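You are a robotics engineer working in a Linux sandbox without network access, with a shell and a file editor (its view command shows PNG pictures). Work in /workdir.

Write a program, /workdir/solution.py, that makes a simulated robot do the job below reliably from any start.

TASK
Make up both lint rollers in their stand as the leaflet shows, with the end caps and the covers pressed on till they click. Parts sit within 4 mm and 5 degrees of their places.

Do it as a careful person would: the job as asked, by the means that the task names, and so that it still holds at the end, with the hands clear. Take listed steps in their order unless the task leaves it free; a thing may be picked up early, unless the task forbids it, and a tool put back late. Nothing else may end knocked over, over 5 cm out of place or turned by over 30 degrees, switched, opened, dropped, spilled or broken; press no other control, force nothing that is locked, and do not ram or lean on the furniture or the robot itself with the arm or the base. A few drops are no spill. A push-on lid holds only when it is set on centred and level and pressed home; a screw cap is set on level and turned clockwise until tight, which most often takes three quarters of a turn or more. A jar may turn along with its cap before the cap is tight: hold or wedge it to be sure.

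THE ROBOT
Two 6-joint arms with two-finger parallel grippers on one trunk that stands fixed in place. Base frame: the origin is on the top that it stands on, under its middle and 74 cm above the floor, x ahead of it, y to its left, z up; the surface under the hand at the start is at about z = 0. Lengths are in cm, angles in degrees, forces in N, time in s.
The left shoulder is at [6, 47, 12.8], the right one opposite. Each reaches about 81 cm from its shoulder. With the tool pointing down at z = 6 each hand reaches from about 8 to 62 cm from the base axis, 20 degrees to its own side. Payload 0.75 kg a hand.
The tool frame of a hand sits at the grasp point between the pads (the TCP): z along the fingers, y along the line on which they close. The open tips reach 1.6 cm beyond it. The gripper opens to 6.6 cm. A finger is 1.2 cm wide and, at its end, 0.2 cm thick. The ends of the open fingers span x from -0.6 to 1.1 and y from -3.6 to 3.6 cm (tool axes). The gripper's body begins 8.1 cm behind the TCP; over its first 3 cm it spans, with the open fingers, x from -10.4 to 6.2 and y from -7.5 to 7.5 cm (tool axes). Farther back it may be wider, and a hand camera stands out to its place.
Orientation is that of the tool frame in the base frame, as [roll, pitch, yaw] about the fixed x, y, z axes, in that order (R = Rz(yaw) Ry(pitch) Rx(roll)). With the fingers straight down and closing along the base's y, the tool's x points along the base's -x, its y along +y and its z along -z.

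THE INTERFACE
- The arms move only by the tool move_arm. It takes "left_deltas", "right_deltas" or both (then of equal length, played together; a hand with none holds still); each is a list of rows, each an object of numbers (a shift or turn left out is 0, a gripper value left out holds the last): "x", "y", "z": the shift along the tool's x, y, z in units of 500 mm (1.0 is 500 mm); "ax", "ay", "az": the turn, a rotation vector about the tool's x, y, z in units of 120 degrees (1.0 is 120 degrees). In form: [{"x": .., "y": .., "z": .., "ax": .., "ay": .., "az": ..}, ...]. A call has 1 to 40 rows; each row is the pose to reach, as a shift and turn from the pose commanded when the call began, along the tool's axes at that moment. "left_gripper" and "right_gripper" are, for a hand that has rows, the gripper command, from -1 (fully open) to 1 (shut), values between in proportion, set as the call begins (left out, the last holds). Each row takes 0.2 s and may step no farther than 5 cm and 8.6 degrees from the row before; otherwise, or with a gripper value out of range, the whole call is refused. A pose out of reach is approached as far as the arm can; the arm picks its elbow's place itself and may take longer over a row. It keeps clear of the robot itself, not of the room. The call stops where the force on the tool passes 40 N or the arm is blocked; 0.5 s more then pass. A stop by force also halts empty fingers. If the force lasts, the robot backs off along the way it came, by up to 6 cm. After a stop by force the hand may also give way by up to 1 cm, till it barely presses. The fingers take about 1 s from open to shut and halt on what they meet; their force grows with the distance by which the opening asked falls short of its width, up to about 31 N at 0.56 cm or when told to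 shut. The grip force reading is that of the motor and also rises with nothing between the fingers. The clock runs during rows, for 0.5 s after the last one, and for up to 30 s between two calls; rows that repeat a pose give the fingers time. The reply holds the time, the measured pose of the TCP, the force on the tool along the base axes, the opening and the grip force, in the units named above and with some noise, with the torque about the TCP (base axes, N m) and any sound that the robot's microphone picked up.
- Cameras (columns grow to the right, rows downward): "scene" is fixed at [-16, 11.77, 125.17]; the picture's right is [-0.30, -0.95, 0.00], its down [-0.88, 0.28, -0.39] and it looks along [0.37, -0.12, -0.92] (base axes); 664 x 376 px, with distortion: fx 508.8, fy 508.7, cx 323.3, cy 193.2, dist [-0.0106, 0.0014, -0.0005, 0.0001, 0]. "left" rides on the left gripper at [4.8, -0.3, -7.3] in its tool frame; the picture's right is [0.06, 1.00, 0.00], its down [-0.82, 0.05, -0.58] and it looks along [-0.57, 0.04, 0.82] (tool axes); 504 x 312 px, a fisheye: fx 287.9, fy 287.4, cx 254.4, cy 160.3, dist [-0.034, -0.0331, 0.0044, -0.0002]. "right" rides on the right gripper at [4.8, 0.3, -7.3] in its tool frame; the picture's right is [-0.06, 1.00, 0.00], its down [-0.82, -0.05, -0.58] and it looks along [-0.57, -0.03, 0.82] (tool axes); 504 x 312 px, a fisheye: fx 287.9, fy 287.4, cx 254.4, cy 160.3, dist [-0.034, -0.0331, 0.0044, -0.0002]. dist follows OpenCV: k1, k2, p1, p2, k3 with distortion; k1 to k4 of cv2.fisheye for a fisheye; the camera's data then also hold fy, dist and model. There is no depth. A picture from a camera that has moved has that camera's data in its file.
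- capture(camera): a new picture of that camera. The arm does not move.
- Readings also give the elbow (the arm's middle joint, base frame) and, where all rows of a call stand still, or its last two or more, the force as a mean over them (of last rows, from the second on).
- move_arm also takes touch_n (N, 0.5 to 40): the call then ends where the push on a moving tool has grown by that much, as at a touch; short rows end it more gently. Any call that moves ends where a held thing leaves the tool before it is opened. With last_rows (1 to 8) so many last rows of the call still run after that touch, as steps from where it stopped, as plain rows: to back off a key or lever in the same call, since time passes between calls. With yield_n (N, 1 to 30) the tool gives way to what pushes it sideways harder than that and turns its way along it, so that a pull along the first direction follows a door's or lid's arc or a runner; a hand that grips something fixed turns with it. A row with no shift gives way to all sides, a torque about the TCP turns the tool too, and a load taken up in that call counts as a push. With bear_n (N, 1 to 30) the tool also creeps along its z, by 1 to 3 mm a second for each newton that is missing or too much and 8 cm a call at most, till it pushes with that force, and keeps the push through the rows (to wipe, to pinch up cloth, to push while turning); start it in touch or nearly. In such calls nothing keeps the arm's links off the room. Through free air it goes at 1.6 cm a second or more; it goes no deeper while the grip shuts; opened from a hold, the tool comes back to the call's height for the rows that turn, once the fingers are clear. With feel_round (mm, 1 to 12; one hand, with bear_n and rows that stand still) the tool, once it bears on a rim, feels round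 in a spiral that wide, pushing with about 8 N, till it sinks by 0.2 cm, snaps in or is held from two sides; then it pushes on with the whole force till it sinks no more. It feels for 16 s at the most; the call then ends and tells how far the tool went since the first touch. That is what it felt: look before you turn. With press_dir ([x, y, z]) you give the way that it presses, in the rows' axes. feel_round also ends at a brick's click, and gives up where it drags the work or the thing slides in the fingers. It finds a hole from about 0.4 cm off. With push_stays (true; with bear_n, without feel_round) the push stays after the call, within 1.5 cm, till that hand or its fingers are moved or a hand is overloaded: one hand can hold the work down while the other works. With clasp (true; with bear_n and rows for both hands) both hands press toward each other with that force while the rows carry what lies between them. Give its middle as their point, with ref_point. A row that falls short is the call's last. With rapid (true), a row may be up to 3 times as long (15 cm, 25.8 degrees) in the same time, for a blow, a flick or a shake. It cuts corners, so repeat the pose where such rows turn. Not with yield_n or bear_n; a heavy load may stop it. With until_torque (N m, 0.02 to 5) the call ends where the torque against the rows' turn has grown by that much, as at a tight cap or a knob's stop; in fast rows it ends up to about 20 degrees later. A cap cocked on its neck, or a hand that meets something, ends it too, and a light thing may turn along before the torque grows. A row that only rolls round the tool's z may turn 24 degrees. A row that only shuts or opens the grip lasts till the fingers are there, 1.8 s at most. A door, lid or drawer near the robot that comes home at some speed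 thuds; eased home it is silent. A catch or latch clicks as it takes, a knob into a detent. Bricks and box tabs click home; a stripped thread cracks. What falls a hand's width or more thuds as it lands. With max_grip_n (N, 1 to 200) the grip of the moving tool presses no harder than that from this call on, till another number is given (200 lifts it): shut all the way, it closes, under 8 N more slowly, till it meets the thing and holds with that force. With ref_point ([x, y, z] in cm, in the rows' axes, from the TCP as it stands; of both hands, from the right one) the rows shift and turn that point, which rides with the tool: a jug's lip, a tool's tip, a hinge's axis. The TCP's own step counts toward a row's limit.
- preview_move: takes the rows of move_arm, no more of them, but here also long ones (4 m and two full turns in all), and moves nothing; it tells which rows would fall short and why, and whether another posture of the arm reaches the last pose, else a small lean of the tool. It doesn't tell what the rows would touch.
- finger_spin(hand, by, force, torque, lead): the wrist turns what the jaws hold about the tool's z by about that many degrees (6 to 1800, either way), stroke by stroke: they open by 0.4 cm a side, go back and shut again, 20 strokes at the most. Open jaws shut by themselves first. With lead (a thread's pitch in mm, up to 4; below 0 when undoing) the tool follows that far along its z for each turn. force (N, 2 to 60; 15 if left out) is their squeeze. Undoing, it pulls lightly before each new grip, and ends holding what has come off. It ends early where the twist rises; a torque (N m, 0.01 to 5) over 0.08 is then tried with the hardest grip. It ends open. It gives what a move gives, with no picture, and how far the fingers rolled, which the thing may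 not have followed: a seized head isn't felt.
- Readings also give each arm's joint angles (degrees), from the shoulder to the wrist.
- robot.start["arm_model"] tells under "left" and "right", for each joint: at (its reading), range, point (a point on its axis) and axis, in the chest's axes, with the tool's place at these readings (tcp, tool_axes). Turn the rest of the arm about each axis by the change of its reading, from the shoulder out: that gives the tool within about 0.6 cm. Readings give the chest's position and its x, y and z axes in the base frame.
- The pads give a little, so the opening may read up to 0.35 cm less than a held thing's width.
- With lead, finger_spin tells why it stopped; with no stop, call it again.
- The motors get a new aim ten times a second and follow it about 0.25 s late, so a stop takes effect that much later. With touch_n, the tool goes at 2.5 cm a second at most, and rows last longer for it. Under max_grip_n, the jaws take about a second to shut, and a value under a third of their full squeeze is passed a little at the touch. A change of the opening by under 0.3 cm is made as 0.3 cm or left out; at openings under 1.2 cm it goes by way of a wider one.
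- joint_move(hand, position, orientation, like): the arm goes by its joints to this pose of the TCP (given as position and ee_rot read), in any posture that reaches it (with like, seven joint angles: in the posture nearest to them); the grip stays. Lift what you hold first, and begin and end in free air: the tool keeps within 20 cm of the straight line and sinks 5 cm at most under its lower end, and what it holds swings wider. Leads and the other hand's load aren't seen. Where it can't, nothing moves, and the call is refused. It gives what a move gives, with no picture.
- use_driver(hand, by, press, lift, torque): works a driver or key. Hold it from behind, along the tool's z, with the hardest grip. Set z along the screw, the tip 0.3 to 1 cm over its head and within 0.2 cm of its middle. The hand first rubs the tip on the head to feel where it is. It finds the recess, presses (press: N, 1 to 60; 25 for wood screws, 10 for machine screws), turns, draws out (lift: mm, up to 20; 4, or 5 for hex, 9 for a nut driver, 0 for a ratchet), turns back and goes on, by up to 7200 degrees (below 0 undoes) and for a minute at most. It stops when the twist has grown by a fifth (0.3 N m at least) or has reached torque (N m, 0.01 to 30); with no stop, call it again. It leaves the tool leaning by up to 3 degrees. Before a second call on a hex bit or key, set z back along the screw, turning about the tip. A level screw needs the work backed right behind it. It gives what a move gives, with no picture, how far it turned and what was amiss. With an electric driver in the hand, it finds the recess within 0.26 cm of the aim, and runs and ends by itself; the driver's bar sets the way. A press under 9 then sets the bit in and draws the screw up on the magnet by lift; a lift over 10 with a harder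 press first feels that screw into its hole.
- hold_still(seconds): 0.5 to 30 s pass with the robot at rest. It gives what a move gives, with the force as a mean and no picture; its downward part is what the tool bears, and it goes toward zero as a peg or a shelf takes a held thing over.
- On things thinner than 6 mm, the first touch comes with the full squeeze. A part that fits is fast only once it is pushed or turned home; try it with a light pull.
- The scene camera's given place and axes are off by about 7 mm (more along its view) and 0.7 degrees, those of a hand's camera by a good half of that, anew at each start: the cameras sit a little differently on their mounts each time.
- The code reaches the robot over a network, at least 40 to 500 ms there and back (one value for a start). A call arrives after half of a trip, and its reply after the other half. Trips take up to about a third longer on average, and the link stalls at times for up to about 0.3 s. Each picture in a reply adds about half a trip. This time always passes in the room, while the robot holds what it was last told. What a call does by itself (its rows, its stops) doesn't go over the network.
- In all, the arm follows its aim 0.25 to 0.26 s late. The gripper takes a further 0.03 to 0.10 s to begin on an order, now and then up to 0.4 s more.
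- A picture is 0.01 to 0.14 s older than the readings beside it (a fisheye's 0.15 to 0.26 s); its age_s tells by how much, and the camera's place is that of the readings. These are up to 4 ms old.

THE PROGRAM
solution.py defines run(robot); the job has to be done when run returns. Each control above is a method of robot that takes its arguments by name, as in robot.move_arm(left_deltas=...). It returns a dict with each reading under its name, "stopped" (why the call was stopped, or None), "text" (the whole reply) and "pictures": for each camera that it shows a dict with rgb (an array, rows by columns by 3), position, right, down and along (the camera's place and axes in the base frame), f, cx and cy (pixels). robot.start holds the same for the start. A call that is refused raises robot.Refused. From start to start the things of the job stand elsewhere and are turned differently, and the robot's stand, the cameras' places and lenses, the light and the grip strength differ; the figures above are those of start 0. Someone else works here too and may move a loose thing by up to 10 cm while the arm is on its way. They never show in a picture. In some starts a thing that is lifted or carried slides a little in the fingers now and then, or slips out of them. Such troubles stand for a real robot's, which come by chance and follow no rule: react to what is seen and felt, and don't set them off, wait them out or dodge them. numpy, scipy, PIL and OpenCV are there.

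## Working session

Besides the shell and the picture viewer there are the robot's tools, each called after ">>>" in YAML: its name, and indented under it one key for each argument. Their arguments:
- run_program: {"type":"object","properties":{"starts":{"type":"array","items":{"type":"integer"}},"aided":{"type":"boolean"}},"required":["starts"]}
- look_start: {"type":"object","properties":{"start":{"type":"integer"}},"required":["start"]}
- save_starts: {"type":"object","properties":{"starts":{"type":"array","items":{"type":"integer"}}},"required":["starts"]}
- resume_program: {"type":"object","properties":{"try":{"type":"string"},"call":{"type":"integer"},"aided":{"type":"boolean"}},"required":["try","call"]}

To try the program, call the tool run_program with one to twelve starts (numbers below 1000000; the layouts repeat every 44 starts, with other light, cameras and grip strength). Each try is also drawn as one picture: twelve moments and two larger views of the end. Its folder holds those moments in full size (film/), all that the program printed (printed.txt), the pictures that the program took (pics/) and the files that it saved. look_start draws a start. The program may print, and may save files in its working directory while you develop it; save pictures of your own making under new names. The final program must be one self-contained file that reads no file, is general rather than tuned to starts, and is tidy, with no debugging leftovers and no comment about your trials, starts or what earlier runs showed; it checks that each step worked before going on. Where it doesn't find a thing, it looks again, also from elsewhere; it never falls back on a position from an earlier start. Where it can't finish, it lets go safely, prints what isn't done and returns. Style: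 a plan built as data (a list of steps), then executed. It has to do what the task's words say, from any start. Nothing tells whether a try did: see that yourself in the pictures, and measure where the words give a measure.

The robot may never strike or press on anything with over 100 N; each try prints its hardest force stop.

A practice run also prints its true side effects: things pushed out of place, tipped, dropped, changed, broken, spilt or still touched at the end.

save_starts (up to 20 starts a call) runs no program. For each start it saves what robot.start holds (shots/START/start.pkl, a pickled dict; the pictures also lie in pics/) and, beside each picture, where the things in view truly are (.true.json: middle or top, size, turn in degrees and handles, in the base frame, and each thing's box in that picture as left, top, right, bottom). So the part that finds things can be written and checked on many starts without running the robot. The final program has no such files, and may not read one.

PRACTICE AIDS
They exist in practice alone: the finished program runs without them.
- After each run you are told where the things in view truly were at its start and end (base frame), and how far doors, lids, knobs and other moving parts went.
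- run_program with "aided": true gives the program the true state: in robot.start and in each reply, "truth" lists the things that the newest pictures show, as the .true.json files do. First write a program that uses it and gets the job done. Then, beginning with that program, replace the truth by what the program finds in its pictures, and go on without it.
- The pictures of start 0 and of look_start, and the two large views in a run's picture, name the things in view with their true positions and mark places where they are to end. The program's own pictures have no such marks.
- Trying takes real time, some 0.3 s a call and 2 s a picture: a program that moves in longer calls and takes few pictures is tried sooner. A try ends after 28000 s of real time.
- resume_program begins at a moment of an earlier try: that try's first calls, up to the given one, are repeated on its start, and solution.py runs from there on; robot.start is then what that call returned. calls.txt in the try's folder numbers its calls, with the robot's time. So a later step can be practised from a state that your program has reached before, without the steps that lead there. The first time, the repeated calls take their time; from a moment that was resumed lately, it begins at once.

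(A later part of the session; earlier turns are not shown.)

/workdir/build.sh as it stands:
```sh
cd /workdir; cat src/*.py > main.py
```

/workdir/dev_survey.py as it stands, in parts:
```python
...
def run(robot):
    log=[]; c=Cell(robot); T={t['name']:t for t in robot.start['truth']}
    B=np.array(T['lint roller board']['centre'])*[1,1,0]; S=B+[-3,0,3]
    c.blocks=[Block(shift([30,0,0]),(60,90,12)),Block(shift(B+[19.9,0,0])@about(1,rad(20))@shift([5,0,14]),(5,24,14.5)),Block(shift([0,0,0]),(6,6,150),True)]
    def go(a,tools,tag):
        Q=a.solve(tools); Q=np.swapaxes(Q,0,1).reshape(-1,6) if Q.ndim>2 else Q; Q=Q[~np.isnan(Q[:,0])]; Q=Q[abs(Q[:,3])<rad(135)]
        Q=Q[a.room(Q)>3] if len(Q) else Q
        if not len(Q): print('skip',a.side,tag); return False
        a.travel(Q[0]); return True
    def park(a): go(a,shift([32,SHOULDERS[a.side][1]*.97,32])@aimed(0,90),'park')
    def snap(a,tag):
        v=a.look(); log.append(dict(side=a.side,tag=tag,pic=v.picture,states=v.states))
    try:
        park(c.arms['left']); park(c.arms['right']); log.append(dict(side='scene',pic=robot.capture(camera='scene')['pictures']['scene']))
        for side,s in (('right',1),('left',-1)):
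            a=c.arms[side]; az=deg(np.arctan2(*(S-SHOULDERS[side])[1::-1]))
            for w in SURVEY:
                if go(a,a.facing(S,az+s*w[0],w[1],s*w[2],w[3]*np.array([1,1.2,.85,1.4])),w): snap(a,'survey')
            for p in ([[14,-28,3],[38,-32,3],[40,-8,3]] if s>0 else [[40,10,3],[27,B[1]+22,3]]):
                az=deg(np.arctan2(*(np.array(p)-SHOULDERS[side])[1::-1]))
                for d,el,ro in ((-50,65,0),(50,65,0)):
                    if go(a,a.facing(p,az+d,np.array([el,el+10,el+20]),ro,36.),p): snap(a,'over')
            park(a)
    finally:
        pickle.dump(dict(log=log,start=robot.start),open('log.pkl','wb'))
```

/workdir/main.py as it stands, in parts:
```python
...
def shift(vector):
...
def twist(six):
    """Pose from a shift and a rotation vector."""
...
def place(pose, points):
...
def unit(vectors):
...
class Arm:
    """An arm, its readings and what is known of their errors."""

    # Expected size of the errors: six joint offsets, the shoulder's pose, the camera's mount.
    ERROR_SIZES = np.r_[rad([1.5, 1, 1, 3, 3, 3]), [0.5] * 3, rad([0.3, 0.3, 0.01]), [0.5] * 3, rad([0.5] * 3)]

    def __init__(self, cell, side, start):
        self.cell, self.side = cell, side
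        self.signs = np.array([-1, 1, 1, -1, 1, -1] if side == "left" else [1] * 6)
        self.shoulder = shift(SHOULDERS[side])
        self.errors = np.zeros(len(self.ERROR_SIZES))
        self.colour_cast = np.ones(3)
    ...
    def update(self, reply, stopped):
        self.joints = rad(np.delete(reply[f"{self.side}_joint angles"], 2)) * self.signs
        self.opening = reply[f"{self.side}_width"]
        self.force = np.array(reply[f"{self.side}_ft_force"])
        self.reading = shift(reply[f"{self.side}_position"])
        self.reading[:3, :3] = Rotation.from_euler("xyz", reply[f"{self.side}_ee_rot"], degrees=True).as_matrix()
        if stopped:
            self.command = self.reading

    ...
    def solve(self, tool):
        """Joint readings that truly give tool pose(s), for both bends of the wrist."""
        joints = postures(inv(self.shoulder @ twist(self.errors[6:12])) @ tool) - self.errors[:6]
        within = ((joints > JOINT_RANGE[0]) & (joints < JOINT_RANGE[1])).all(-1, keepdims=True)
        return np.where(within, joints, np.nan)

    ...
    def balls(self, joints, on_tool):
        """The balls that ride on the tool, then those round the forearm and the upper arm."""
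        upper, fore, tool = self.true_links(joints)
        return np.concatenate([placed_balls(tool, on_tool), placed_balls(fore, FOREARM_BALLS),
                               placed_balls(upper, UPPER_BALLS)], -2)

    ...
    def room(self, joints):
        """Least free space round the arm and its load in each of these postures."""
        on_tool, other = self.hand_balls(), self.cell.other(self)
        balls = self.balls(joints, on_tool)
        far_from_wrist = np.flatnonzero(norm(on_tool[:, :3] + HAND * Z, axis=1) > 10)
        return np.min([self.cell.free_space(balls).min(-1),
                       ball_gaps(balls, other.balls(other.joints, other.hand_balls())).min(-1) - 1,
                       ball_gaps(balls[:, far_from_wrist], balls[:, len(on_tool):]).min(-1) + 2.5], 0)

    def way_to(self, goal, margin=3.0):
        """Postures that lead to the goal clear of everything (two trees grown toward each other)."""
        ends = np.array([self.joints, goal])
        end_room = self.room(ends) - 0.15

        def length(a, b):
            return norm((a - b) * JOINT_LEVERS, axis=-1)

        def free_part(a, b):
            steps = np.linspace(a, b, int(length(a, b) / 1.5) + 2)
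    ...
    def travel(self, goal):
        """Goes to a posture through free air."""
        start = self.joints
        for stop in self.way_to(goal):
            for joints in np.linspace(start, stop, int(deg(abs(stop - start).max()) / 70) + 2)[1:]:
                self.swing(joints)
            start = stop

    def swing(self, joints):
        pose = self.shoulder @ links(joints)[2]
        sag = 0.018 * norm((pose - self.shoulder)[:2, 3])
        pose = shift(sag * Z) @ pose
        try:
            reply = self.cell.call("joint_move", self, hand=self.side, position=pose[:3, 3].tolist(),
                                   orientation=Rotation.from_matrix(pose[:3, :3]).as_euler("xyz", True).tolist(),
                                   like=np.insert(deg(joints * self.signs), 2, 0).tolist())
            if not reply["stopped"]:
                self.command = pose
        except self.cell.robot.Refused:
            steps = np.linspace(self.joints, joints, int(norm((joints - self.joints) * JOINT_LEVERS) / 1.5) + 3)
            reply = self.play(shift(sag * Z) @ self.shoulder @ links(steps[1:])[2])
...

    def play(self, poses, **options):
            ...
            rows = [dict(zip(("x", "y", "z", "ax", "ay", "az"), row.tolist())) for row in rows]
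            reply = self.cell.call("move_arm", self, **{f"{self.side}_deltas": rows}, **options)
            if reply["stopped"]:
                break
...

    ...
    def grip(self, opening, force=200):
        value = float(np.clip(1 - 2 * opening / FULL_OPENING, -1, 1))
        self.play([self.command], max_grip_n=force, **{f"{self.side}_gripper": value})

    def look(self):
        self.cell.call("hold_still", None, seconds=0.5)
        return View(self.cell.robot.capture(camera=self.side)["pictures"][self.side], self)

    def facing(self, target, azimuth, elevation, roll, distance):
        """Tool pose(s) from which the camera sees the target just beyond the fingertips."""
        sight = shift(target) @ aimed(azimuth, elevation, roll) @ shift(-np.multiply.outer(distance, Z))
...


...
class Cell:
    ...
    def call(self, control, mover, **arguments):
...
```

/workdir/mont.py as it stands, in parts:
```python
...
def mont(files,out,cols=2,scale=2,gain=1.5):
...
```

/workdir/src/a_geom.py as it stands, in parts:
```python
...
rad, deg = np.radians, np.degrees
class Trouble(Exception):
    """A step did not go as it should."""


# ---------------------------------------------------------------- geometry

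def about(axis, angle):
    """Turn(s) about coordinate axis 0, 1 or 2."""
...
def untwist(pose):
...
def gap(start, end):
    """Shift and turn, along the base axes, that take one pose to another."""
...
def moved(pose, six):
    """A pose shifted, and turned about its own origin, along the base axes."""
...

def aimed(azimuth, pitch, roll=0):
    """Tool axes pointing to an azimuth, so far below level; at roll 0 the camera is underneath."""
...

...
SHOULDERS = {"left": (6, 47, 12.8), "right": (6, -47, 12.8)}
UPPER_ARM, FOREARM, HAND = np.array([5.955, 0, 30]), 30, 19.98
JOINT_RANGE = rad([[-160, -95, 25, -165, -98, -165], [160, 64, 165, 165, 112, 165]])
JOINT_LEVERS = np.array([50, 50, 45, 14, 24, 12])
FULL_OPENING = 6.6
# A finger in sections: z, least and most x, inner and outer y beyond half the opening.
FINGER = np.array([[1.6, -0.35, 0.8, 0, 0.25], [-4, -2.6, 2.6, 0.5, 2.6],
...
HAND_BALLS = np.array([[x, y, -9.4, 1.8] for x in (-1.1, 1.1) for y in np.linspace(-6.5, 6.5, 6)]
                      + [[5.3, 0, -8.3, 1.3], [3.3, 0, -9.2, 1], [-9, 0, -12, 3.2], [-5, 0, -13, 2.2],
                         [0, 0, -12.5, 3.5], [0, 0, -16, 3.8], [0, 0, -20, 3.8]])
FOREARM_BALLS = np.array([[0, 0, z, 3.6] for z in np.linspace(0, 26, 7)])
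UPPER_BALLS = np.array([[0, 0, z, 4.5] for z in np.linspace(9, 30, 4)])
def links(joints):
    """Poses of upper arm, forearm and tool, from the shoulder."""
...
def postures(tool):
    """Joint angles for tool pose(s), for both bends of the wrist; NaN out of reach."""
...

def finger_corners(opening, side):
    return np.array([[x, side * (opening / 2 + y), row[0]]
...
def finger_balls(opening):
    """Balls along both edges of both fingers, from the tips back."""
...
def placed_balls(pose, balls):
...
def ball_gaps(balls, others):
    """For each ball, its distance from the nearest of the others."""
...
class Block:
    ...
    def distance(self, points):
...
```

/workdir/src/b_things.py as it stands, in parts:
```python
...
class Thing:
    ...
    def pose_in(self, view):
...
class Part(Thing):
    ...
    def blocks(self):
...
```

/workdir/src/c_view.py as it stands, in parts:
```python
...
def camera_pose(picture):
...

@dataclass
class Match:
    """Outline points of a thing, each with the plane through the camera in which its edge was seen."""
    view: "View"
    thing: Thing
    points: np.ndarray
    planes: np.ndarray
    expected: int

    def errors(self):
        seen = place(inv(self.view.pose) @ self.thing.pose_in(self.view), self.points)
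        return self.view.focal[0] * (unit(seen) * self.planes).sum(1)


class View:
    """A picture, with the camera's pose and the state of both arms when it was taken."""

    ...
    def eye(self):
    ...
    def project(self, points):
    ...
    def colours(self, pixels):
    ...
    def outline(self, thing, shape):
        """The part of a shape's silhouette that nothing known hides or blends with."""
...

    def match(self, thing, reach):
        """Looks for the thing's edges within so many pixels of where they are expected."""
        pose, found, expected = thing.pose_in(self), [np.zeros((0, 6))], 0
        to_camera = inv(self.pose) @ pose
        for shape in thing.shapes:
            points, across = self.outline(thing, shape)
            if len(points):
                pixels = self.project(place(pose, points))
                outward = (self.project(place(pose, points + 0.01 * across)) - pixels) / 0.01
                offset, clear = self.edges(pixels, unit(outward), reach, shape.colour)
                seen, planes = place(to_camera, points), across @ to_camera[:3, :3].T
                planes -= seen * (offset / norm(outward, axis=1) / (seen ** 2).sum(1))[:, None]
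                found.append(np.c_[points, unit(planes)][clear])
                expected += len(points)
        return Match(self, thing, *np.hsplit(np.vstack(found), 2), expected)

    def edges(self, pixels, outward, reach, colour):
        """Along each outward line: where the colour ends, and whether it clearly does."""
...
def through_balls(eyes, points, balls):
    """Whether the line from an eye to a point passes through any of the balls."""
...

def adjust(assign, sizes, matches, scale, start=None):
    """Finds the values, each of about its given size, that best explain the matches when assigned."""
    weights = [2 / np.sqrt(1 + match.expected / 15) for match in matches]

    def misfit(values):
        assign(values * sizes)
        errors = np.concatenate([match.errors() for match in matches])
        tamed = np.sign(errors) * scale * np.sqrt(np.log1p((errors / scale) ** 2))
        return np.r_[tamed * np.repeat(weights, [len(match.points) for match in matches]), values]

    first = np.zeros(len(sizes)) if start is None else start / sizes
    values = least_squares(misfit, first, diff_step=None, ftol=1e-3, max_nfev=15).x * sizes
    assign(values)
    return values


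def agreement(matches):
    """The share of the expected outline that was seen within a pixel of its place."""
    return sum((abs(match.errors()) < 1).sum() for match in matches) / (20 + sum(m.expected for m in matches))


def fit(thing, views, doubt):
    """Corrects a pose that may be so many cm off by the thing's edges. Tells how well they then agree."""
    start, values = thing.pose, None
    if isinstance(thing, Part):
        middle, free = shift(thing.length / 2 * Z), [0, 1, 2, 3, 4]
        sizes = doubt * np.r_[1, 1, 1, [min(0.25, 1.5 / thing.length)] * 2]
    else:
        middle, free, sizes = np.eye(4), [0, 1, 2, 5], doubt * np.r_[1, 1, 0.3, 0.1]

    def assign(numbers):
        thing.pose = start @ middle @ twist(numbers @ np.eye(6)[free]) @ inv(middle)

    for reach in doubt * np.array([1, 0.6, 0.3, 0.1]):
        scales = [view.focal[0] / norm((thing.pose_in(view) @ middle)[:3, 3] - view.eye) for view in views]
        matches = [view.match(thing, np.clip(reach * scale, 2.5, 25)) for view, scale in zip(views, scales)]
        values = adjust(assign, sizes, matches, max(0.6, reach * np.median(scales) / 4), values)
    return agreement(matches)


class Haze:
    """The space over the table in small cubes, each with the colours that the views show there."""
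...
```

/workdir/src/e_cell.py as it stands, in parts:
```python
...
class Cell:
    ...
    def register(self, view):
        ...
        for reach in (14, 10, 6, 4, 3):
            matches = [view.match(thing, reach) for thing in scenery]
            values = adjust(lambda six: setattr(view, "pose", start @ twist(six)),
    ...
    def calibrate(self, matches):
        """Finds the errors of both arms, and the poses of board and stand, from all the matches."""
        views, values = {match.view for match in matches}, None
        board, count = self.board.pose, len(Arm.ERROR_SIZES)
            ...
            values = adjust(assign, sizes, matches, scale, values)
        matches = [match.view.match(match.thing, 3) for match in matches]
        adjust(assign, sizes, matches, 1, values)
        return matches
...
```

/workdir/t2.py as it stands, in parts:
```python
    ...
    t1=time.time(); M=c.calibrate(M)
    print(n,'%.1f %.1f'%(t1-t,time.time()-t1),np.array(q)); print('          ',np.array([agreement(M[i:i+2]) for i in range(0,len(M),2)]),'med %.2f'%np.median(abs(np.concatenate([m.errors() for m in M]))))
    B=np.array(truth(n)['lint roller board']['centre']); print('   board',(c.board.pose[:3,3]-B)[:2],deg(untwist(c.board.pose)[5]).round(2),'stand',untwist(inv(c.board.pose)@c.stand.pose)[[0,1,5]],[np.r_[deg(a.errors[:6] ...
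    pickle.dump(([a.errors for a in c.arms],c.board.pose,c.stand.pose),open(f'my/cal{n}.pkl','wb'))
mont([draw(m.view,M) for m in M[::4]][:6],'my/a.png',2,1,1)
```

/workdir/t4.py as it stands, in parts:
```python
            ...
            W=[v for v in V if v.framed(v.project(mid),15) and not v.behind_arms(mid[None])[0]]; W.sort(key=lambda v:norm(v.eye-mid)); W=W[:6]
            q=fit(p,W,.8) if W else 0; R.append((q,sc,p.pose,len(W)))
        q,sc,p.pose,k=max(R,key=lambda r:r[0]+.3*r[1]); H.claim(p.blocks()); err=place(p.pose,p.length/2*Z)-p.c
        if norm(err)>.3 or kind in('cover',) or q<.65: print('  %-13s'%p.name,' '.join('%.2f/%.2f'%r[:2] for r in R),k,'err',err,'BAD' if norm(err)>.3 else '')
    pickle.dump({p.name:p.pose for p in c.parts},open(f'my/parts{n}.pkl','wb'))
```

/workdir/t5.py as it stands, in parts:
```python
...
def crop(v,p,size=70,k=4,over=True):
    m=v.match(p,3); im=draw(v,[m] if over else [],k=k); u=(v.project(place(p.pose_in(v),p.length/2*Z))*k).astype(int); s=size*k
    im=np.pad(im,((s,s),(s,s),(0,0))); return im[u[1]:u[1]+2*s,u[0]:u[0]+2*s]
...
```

```bash
cd /workdir && python3 - <<'E'
p='src/c_view.py'; s=open(p).read()
a=s.index('@dataclass\nclass Match'); b=s.index('class View:')
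s=s[:a]+'''@dataclass
class Match:
    """Outline points of a shape, each with the plane through the camera in which its edge was seen."""
    view: "View"
    thing: Thing
    shape: object
    points: np.ndarray
    planes: np.ndarray
    expected: int

    def errors(self):
        seen = place(inv(self.view.pose) @ self.thing.pose_in(self.view), self.points)
        return self.view.focal[0] * (unit(seen) * self.planes).sum(1)


'''+s[b:]
a=s.index('    def match(self, thing, reach):'); b=s.index('    def edges(self')
s=s[:a]+'''    def match(self, thing, reach):
        """Looks for the edges of the thing's shapes within so many pixels of where they are expected."""
        pose, matches = thing.pose_in(self), []
        to_camera = inv(self.pose) @ pose
        for shape in thing.shapes:
            points, across = self.outline(thing, shape)
            if len(points):
                pixels = self.project(place(pose, points))
                outward = (self.project(place(pose, points + 0.01 * across)) - pixels) / 0.01
                offset, clear = self.edges(pixels, unit(outward), reach, shape.colour)
                seen, planes = place(to_camera, points), across @ to_camera[:3, :3].T
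                planes -= seen * (offset / norm(outward, axis=1) / (seen ** 2).sum(1))[:, None]
                matches.append(Match(self, thing, shape, points[clear], unit(planes)[clear], len(points)))
        return matches

'''+s[b:]
a=s.index('def adjust('); b=s.index('class Haze:')
s=s[:a]+'''def adjust(assign, sizes, matches, scale, start=None):
    """Finds the values, each of about its given size, that best explain the matches when assigned."""
    weights = np.repeat([2 / np.sqrt(1 + match.expected / 15) for match in matches],
                        [len(match.points) for match in matches]) if matches else 0

    def misfit(values):
        assign(values * sizes)
        errors = np.concatenate([[]] + [match.errors() for match in matches])
        return np.r_[weights * np.sign(errors) * scale * np.sqrt(np.log1p((errors / scale) ** 2)), values]

    first = np.zeros(len(sizes)) if start is None else start / sizes
    values = least_squares(misfit, first, ftol=1e-3, max_nfev=15).x * sizes
    assign(values)
    return values


def agreement(matches):
    """The share of the expected outline that was seen at its place, as a mean over the colours."""
    shares = []
    for colour in {match.shape.colour for match in matches}:
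        own = [match for match in matches if match.shape.colour == colour]
        good = sum((abs(match.errors()) < 1.2).sum() for match in own)
        shares.append(good / (15 + sum(match.expected for match in own)))
    return np.mean(np.sqrt(shares)) ** 2 if shares else 0


def fit(doubts, views, nudge=False):
    """Corrects the poses of things, each of which may be so many cm off, by their edges.

    With nudge, the cameras may move a little too. Tells for each thing how well its edges then agree.
    """
    movers, sizes, values = [], [], None
    for thing, doubt in doubts.items():
        if isinstance(thing, Part):
            movers.append((thing, thing.pose, shift(thing.length / 2 * Z), [0, 1, 2, 3, 4]))
            sizes.append(doubt * np.r_[1, 1, 1, [min(0.25, 1.5 / thing.length)] * 2])
        else:
            movers.append((thing, thing.pose, np.eye(4), [0, 1, 2, 5]))
            sizes.append(doubt * np.r_[1, 1, 0.3, 0.1])
    for view in views * nudge:
        movers.append((view, view.pose, np.eye(4), [0, 1, 2, 3, 4, 5]))
        sizes.append(np.repeat([0.05, 0.002], 3))

    def assign(numbers):
        for (mover, start, middle, free), own in zip(movers, np.split(numbers, np.cumsum([*map(len, sizes)]))):
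            mover.pose = start @ middle @ twist(own @ np.eye(6)[free]) @ inv(middle)

    for share in (1, 0.6, 0.3, 0.1):
        matches, reaches = [], []
        for (thing, _, middle, _), view in itertools.product(movers[:len(doubts)], views):
            scale = view.focal[0] / norm((thing.pose_in(view) @ middle)[:3, 3] - view.eye)
            reaches.append(np.clip(share * doubts[thing] * scale, 2.5, 25))
            matches += view.match(thing, reaches[-1])
        values = adjust(assign, np.concatenate(sizes), matches, np.median(reaches) / 4, values)
    return [agreement([match for match in matches if match.thing is thing]) for thing in doubts]


'''+s[b:]
open(p,'w').write(s)
p='src/e_cell.py'; s=open(p).read()
s=s.replace("matches = [view.match(thing, reach) for thing in scenery]","matches = view.match(self.board, reach) + view.match(self.stand, reach)")
s=s.replace("        matches = [match.view.match(match.thing, 3) for match in matches]\n","        matches = [match for view in views for thing in (self.board, self.stand) for match in view.match(thing, 3)]\n")
s=s.replace("views, values = {match.view for match in matches}, None","views, values = list(dict.fromkeys(match.view for match in matches)), None")
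open(p,'w').write(s)
s=open('t4.py').read().replace("fit(p,W,.8)","fit({p:.8},W)[0]").replace("in('cover',)","in('cover','roll')"); open('t4.py','w').write(s)
s=open('t2.py').read().replace("np.array([agreement(M[i:i+2]) for i in range(0,len(M),2)])","np.array([agreement([m for m in M if m.view is v]) for v in dict.fromkeys(m.view for m in M)])").replace("mont([draw","#mont([draw"); open('t2.py','w').write(s)
s=open('t5.py').read().replace("[m] if over","m if over"); open('t5.py','w').write(s)
E
sh build.sh; python3 t2.py 12 43 | cut -c1-250; python3 t4.py 12 43 40 15 22
```

```text
12 2.5 3.0 [0.75 0.77 0.76 0.71 0.69 0.75 0.7  0.71 0.77 0.78 0.76 0.75 0.73 0.65 0.71 0.42]
           [0.76 0.78 0.75 0.71 0.68 0.73 0.71 0.69 0.78 0.79 0.77 0.76 0.73 0.64 0.72 0.43] med 0.19
   board [0.26 0.15] 0.11 stand [-3.02 -0.01  0.  ] [array([-0.2, -0.2, -0.4,  0.8,  0.1, -0.7,  0.9,  0.3, -0.7]), array([-0.2,  0.3, -0.1,  0.9, -0.7, -2.7,  0.2,  0.3, -0.3])]
43 2.4 2.7 [0.78 0.78 0.78 0.74 0.72 0.74 0.7  0.68 0.76 0.76 0.77 0.76 0.74 0.65 0.7  0.42]
           [0.79 0.77 0.76 0.74 0.72 0.75 0.7  0.67 0.78 0.76 0.78 0.76 0.73 0.66 0.72 0.43] med 0.21
   board [-0.14  0.27] -0.24 stand [-3.02 -0.01  0.  ] [array([-2. ,  0.2,  0.2,  5.7, -1.1,  1.9, -0.3,  0.2,  0.1]), array([-1.1,  0.4,  0.4,  2.7,  1. , -0.8,  0.4, -0. , -0.1])]
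start 12 haze 3.1
  large roll    0.73/0.40 0.19/0.34 0.22/0.26 0.15/0.35 0.08/0.29 0.07/0.27 6 err [-0.03 -0.06 -0.07] 
  small roll    0.64/0.43 0.17/0.31 0.22/0.25 0.17/0.33 0.10/0.27 0.10/0.26 6 err [-0.02 -0.07  0.02] 
  large cover   0.56/0.55 0.15/0.42 0.12/0.42 0.12/0.40 0.10/0.35 6 err [ 0.03 -0.01 -0.07] 
  small cover   0.74/0.75 0.17/0.50 0.15/0.45 0.16/0.44 0.10/0.44 6 err [-0.07 -0.08  0.02] 
start 43 haze 2.9
  large roll    0.70/0.53 0.24/0.34 0.14/0.27 0.08/0.40 0.05/0.39 0.07/0.32 6 err [-0.   -0.06  0.01] 
  small roll    0.58/0.49 0.17/0.26 0.13/0.24 0.19/0.32 0.21/0.29 0.03/0.29 6 err [-0.03 -0.05 -0.03] 
  large cover   0.47/0.55 0.14/0.45 0.15/0.42 0.09/0.39 0.10/0.38 6 err [ 0.19  0.05 -0.29] BAD
  small cover   0.73/0.63 0.15/0.50 0.15/0.42 0.12/0.42 0.71/0.40 6 err [-0.04 -0.14 -0.03] 
start 40 haze 3.0
  large roll    0.70/0.67 0.17/0.43 0.09/0.24 0.05/0.32 0.15/0.29 0.05/0.28 6 err [-0.05  0.   -0.15] 
  small roll    0.58/0.51 0.15/0.27 0.11/0.24 0.16/0.28 0.22/0.27 0.20/0.26 6 err [-0.08  0.   -0.09] 
  large cover   0.45/0.53 0.13/0.45 0.13/0.36 0.09/0.35 0.09/0.34 6 err [-0.01 -0.02 -0.  ] 
  small cover   0.64/0.62 0.18/0.45 0.48/0.44 0.12/0.43 0.16/0.42 6 err [-0.06  0.01 -0.05] 
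start 15 haze 2.7
  large roll    0.13/0.52 0.08/0.49 0.65/0.38 0.23/0.85 0.23/0.83 0.11/0.40 6 err [-0.04 -0.04 -0.03] 
  small roll    0.15/0.49 0.15/0.42 0.08/0.36 0.61/0.99 0.61/0.92 0.11/0.52 6 err [0.04 0.   0.03] 
  large cover   0.61/0.56 0.15/0.44 0.19/0.41 0.10/0.35 0.14/0.34 6 err [-0.02 -0.07 -0.02] 
  small cover   0.71/0.66 0.18/0.48 0.17/0.48 0.10/0.45 0.32/0.44 6 err [ 0.03 -0.01  0.03] 
start 22 haze 3.2
  large roll    0.10/0.48 0.10/0.47 0.14/0.41 0.69/1.00 0.69/0.98 0.47/0.49 6 err [-0.08  0.06 -0.01] 
  small roll    0.77/0.39 0.06/0.37 0.29/0.34 0.13/0.29 0.12/0.27 0.10/0.27 6 err [-0.01  0.02 -0.09] 
  large cover   0.66/0.57 0.18/0.42 0.16/0.41 0.13/0.39 0.58/0.36 6 err [-0.06  0.04  0.02] 
  small cover   0.70/0.93 0.16/0.52 0.09/0.45 0.08/0.43 0.09/0.42 6 err [-0.06 -0.08  0.03] 
```

```bash
cd /workdir && python3 - <<'E'
p='src/a_geom.py'; s=open(p).read()
s=s.replace('''FULL_OPENING = 6.6
''','''JOINT_SLACK = rad([0.1, 0.9, 0.35, 0.12, 0.12, 0.1])  # how far friction lets a joint trail its aim
JOINT_STIFFNESS = 100 * np.array([150, 220, 330, 80, 150, 80])  # N cm a radian
FULL_OPENING = 6.6
''')
s=s.replace('''def finger_corners(''','''def jacobian(joints):
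    """For each joint, how the tool shifts and turns with it."""
    return np.array([gap(links(joints)[2], links(joints + 1e-4 * step)[2]) / 1e-4 for step in np.eye(6)])


def finger_corners(''')
s=s.replace('''def aimed(''','''def in_line(pose, axis):
    """The pose nearest to the first that has the origin and the z of the second."""
    cross = np.cross(pose[:3, 2], axis[:3, 2])
    angle = np.arctan2(norm(cross), pose[:3, 2] @ axis[:3, 2])
    return moved(pose, np.r_[axis[:3, 3] - pose[:3, 3], angle * unit(cross)])


def aimed(''')
open(p,'w').write(s)
E
cat > src/d_arm.py <<'E'


# ---------------------------------------------------------------- one arm

class Arm:
    """An arm, its readings and what is known of their errors."""

    # Expected size of the errors: six joint offsets, the shoulder's pose, the camera's mount.
    ERROR_SIZES = np.r_[rad([1.5, 1, 1, 3, 3, 3]), [0.5] * 3, rad([0.3, 0.3, 0.01]), [0.5] * 3, rad([0.5] * 3)]

    def __init__(self, cell, side, start):
        self.cell, self.side = cell, side
        self.signs = np.array([-1, 1, 1, -1, 1, -1] if side == "left" else [1] * 6)
        self.shoulder = shift(SHOULDERS[side])
        self.errors = np.zeros(len(self.ERROR_SIZES))
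        self.colour_cast = np.ones(3)
        self.load = None
        self.update(start, stopped=True)
        self.mount = inv(self.reading) @ camera_pose(start["pictures"][side])

    def update(self, reply, stopped):
        self.joints = rad(np.delete(reply[f"{self.side}_joint angles"], 2)) * self.signs
        self.opening = reply[f"{self.side}_width"]
        self.force = np.array(reply[f"{self.side}_ft_force"])
        self.reading = shift(reply[f"{self.side}_position"])
        self.reading[:3, :3] = Rotation.from_euler("xyz", reply[f"{self.side}_ee_rot"], degrees=True).as_matrix()
        if stopped:
            self.aim, self.drag = self.joints, np.zeros(6)

    # ---- where it truly is

    @property
    def base(self):
        return self.shoulder @ twist(self.errors[6:12])

    def true_links(self, joints):
        return [self.base @ link for link in links(joints + self.errors[:6])]

    def true_tool(self, joints, reading):
        return self.true_links(joints)[2] @ inv(self.shoulder @ links(joints)[2]) @ reading

    @property
    def tool(self):
        return self.true_tool(self.joints, self.reading)

    @property
    def camera_mount(self):
        return twist(self.errors[12:]) @ self.mount

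    def solve(self, tools):
        """Joint readings that truly give tool pose(s), for both bends of the wrist."""
        joints = postures(inv(self.base) @ tools) - self.errors[:6]
        within = ((joints > JOINT_RANGE[0]) & (joints < JOINT_RANGE[1])).all(-1, keepdims=True)
        return np.where(within, joints, np.nan)

    def postures_along(self, tools):
        """Joint readings for true tool poses that follow on from the present one."""
        path = [self.joints]
        for both in np.swapaxes(postures(inv(self.base) @ np.array(tools)) - self.errors[:6], 0, 1):
            steps = (both - path[-1] + np.pi) % (2 * np.pi) - np.pi
            path.append(path[-1] + steps[np.argmin(norm(steps, axis=1))])
        if not (abs(np.clip(path[-1], *JOINT_RANGE) - path[-1]) < rad(3)).all():
            raise Trouble(f"the {self.side} arm cannot reach that far")
        return np.array(path[1:])

    # ---- what it would touch

    def balls(self, joints, on_tool):
        """The balls that ride on the tool, then those round the forearm and the upper arm."""
        upper, fore, tool = self.true_links(joints)
        return np.concatenate([placed_balls(tool, on_tool), placed_balls(fore, FOREARM_BALLS),
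                               placed_balls(upper, UPPER_BALLS)], -2)

    def hand_balls(self):
        load = [placed_balls(self.load.pose, self.load.balls())] if self.load else []
        return np.vstack([finger_balls(self.opening), HAND_BALLS] + load)

    def room(self, joints):
        """Least free space round the arm and its load in each of these postures."""
        on_tool, other = self.hand_balls(), self.cell.other(self)
        balls = self.balls(joints, on_tool)
        far_from_wrist = np.flatnonzero(norm(on_tool[:, :3] + HAND * Z, axis=1) > 10)
        return np.min([clearances(balls, self.cell.blocks()).min((0, -1)),
                       ball_gaps(balls, other.balls(other.joints, other.hand_balls())).min(-1) - 1,
                       ball_gaps(balls[:, far_from_wrist], balls[:, len(on_tool):]).min(-1) + 2.5], 0)

    def way_to(self, goal, margin=3.0):
        """Postures that lead to the goal clear of everything (two trees grown toward each other)."""
        ends = np.array([self.joints, goal])
        end_room = self.room(ends) - 0.15

        def free_part(a, b):
            steps = np.linspace(a, b, int(joint_distance(a, b) / 1.5) + 2)
            needed = np.minimum(margin, (end_room + 0.2 * joint_distance(steps[:, None], ends)).min(1))
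            blocked = np.flatnonzero(self.room(steps) < needed)
            return steps[max(blocked[0] - 2, 0)] if len(blocked) else b

        if free_part(ends[0], goal) is goal:
            return [goal]
        trees = [[[ends[0]]], [[goal]]]
        for attempt in range(600):
            target = ends[0] + self.cell.random.random() * (goal - ends[0])
            target = np.clip(target + self.cell.random.normal(0, 0.35 + attempt / 300, 6), *JOINT_RANGE)
            for tree in trees[::(-1) ** attempt]:
                branch = tree[np.argmin(joint_distance(np.array([way[-1] for way in tree]), target))]
                wanted, target = target, free_part(branch[-1], target)
                tree.append(branch + [target])
            if target is wanted:
                break
        else:
            raise Trouble(f"there is no free way for the {self.side} arm")
        way = trees[0][-1] + trees[1][-1][-2::-1]
        way = list(np.vstack([np.linspace(a, b, 4) for a, b in zip(way, way[1:])]))
        stops, at = [], 0
        while at < len(way) - 1:
            at = next((i for i in range(len(way) - 1, at, -1) if free_part(way[at], way[i]) is way[i]), at + 1)
            stops.append(way[at])
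        return stops

    # ---- moving

    def travel(self, goal):
        """Goes to a posture through free air."""
        start = self.joints
        for stop in self.way_to(goal):
            for joints in np.linspace(start, stop, int(deg(abs(stop - start).max()) / 70) + 2)[1:]:
                self.swing(joints)
            start = stop

    def swing(self, joints):
        drag = np.clip(self.drag + (joints - self.joints) / rad(0.3), -1, 1)
        outreach = norm(links(joints)[2][:2, 3])
        aim = joints + JOINT_SLACK * drag - rad([0, 1.2, 0.3, 0, 0, 0]) * outreach / 48
        pose = self.shoulder @ links(aim)[2]
        try:
            self.order("joint_move", aim, hand=self.side, position=pose[:3, 3].tolist(),
                       orientation=Rotation.from_matrix(pose[:3, :3]).as_euler("xyz", True).tolist(),
                       like=np.insert(deg(aim * self.signs), 2, 0).tolist())
        except self.cell.robot.Refused:
            self.play(np.linspace(self.aim, aim, int(joint_distance(self.aim, aim) / 1.5) + 3)[1:])
        self.drag = drag

    def order(self, control, aim, **arguments):
        reply = self.cell.call(control, self, **arguments)
        if reply["stopped"]:
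            raise Stopped(f"the {self.side} arm {reply['stopped']}")
        self.aim = aim

    def play(self, aims, **options):
        """Commands these postures one after the other."""
        for first in range(0, len(aims), 40):
            batch = np.array(aims[first:first + 40])
            rows = [untwist(pose) / np.repeat([50, rad(120)], 3) for pose in inv(links(self.aim)[2]) @ links(batch)[2]]
            rows = [dict(zip(("x", "y", "z", "ax", "ay", "az"), row.tolist())) for row in rows]
            self.order("move_arm", batch[-1], **{f"{self.side}_deltas": rows}, **options)

    def slide(self, goal, speed=6.0, push=0 * Z):
        """Takes the tool straight to a true pose at so many cm a second, perhaps pushing harder by a force."""
        tool = self.tool
        six = gap(tool, goal)
        shares = np.linspace(0, 1, int(max(norm(six[:3]), 20 * norm(six[3:])) / (0.2 * speed)) + 3)
        path = self.postures_along([moved(tool, six * share) for share in shares])
        strain = jacobian(self.joints)[:, :3] @ push / JOINT_STIFFNESS
        drag, aims = self.drag, []
        for joints, step, share in zip(path[1:], np.diff(path, axis=0), shares[1:]):
            drag = np.clip(drag + step / rad(0.1), -1, 1)
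            aims.append(self.aim + joints - path[0] + JOINT_SLACK * (drag - self.drag) + share * strain)
        self.play(aims)
        self.drag = drag

    def reach(self, goal, within=0.15, height=0.25, tries=4, speed=6.0):
        """Slides to a pose and takes up what it falls short by. Tells whether it is there."""
        for attempt in range(tries + 1):
            six = gap(self.tool, goal)
            if norm(six[:2]) < within and abs(six[2]) < height and norm(six[3:]) < within / 10:
                return True
            if attempt < tries:
                self.slide(goal, speed)
        return False

    def grip(self, opening, force=200):
        value = float(np.clip(1 - 2 * opening / FULL_OPENING, -1, 1))
        self.play([self.aim], max_grip_n=force, **{f"{self.side}_gripper": value})

    def park(self):
        posture = self.solve(shift([32, 0.97 * self.shoulder[1, 3], 32]) @ aimed(0, 90))[0]
        if joint_distance(self.joints, posture) > 5:
            self.travel(posture)

    # ---- looking

    def look(self):
        self.cell.call("hold_still", None, seconds=0.5)
        return View(self.cell.robot.capture(camera=self.side)["pictures"][self.side], self)

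    def facing(self, target, azimuth, elevation, roll, distance):
        """Tool pose(s) from which the camera sees the target just beyond the fingertips."""
        sight = shift(target) @ aimed(azimuth, elevation, roll) @ shift(-np.multiply.outer(distance, Z))
        return sight @ about(1, rad(25)) @ shift(-self.mount[:3, 3])

    def observe(self, points, elevations, distances, earlier=(), in_the_way=()):
        """Takes a picture that shows the points well, and from another side than the earlier views."""
        if self.opening < FULL_OPENING - 0.3:
            self.grip(FULL_OPENING)
        target, other = points.mean(0), self.cell.other(self)
        ranges = np.transpose([(0, 360), elevations, (0, 360), distances])
        joints = self.solve(self.facing(target, *self.cell.random.uniform(*ranges, (2500, 4)).T)).reshape(-1, 6)
        joints = joints[abs(joints[:, 3]) < rad(135)][:700]
        tools = self.true_links(joints)[2]
        cameras = tools @ self.camera_mount
        eyes, seen = cameras[:, :3, 3], place(inv(cameras), points)
        others = np.vstack([other.balls(other.joints, np.vstack([finger_balls(other.opening), HAND_BALLS]))]
                           + [placed_balls(part.world, part.balls()) for part in in_the_way])
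        shown = ((abs(seen[..., :2]) < seen[..., 2:] * [1.0, 0.5]).all(-1)
                 & ~through_balls(self.camera_mount[:3, 3], place(inv(tools), points), finger_balls(FULL_OPENING + 0.1))
                 & ~through_balls(eyes[:, None], points, others))
        merit = 3 * shown.mean(1) - 0.05 * norm(eyes - target, axis=1) - 0.002 * joint_distance(self.joints, joints)
        for view in earlier:
            merit -= 1.5 * (unit(eyes - target) @ unit(view.eye - target)) ** 2
        best = joints[np.argsort(-merit)]
        for batch in np.array_split(best, len(best) // 50 + 1):
            for posture in batch[self.room(batch) > 3][:3]:
                try:
                    self.travel(posture)
                    return self.look()
                except Stopped:
                    raise
                except Trouble:
                    continue
        raise Trouble(f"there is no place to look from for the {self.side} hand")
E
python3 - <<'E'
p='/workdir/src/a_geom.py'; s=open(p).read()
s=s.replace('''    """A step did not go as it should."""
''','''    """A step did not go as it should."""


class Stopped(Trouble):
    """The robot ended a move early."""
''')
s=s.replace('''def jacobian(''','''def joint_distance(a, b):
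    """Roughly how far the hand sweeps between postures."""
    return norm((a - b) * JOINT_LEVERS, axis=-1)


def jacobian(''')
s+='''

def clearances(balls, blocks):
    """The free space between each block and each ball."""
    return np.array([block.distance(balls[..., :3]) for block in blocks]) - balls[..., 3]
'''
open(p,'w').write(s)
E
sed -n '/^FLANGE_TOP/,$p' src/b_things.py | head -3
```

```text
FLANGE_TOP, BOSS_TOP, STUD_HEIGHT = 8.97, 9.6, 0.8
```

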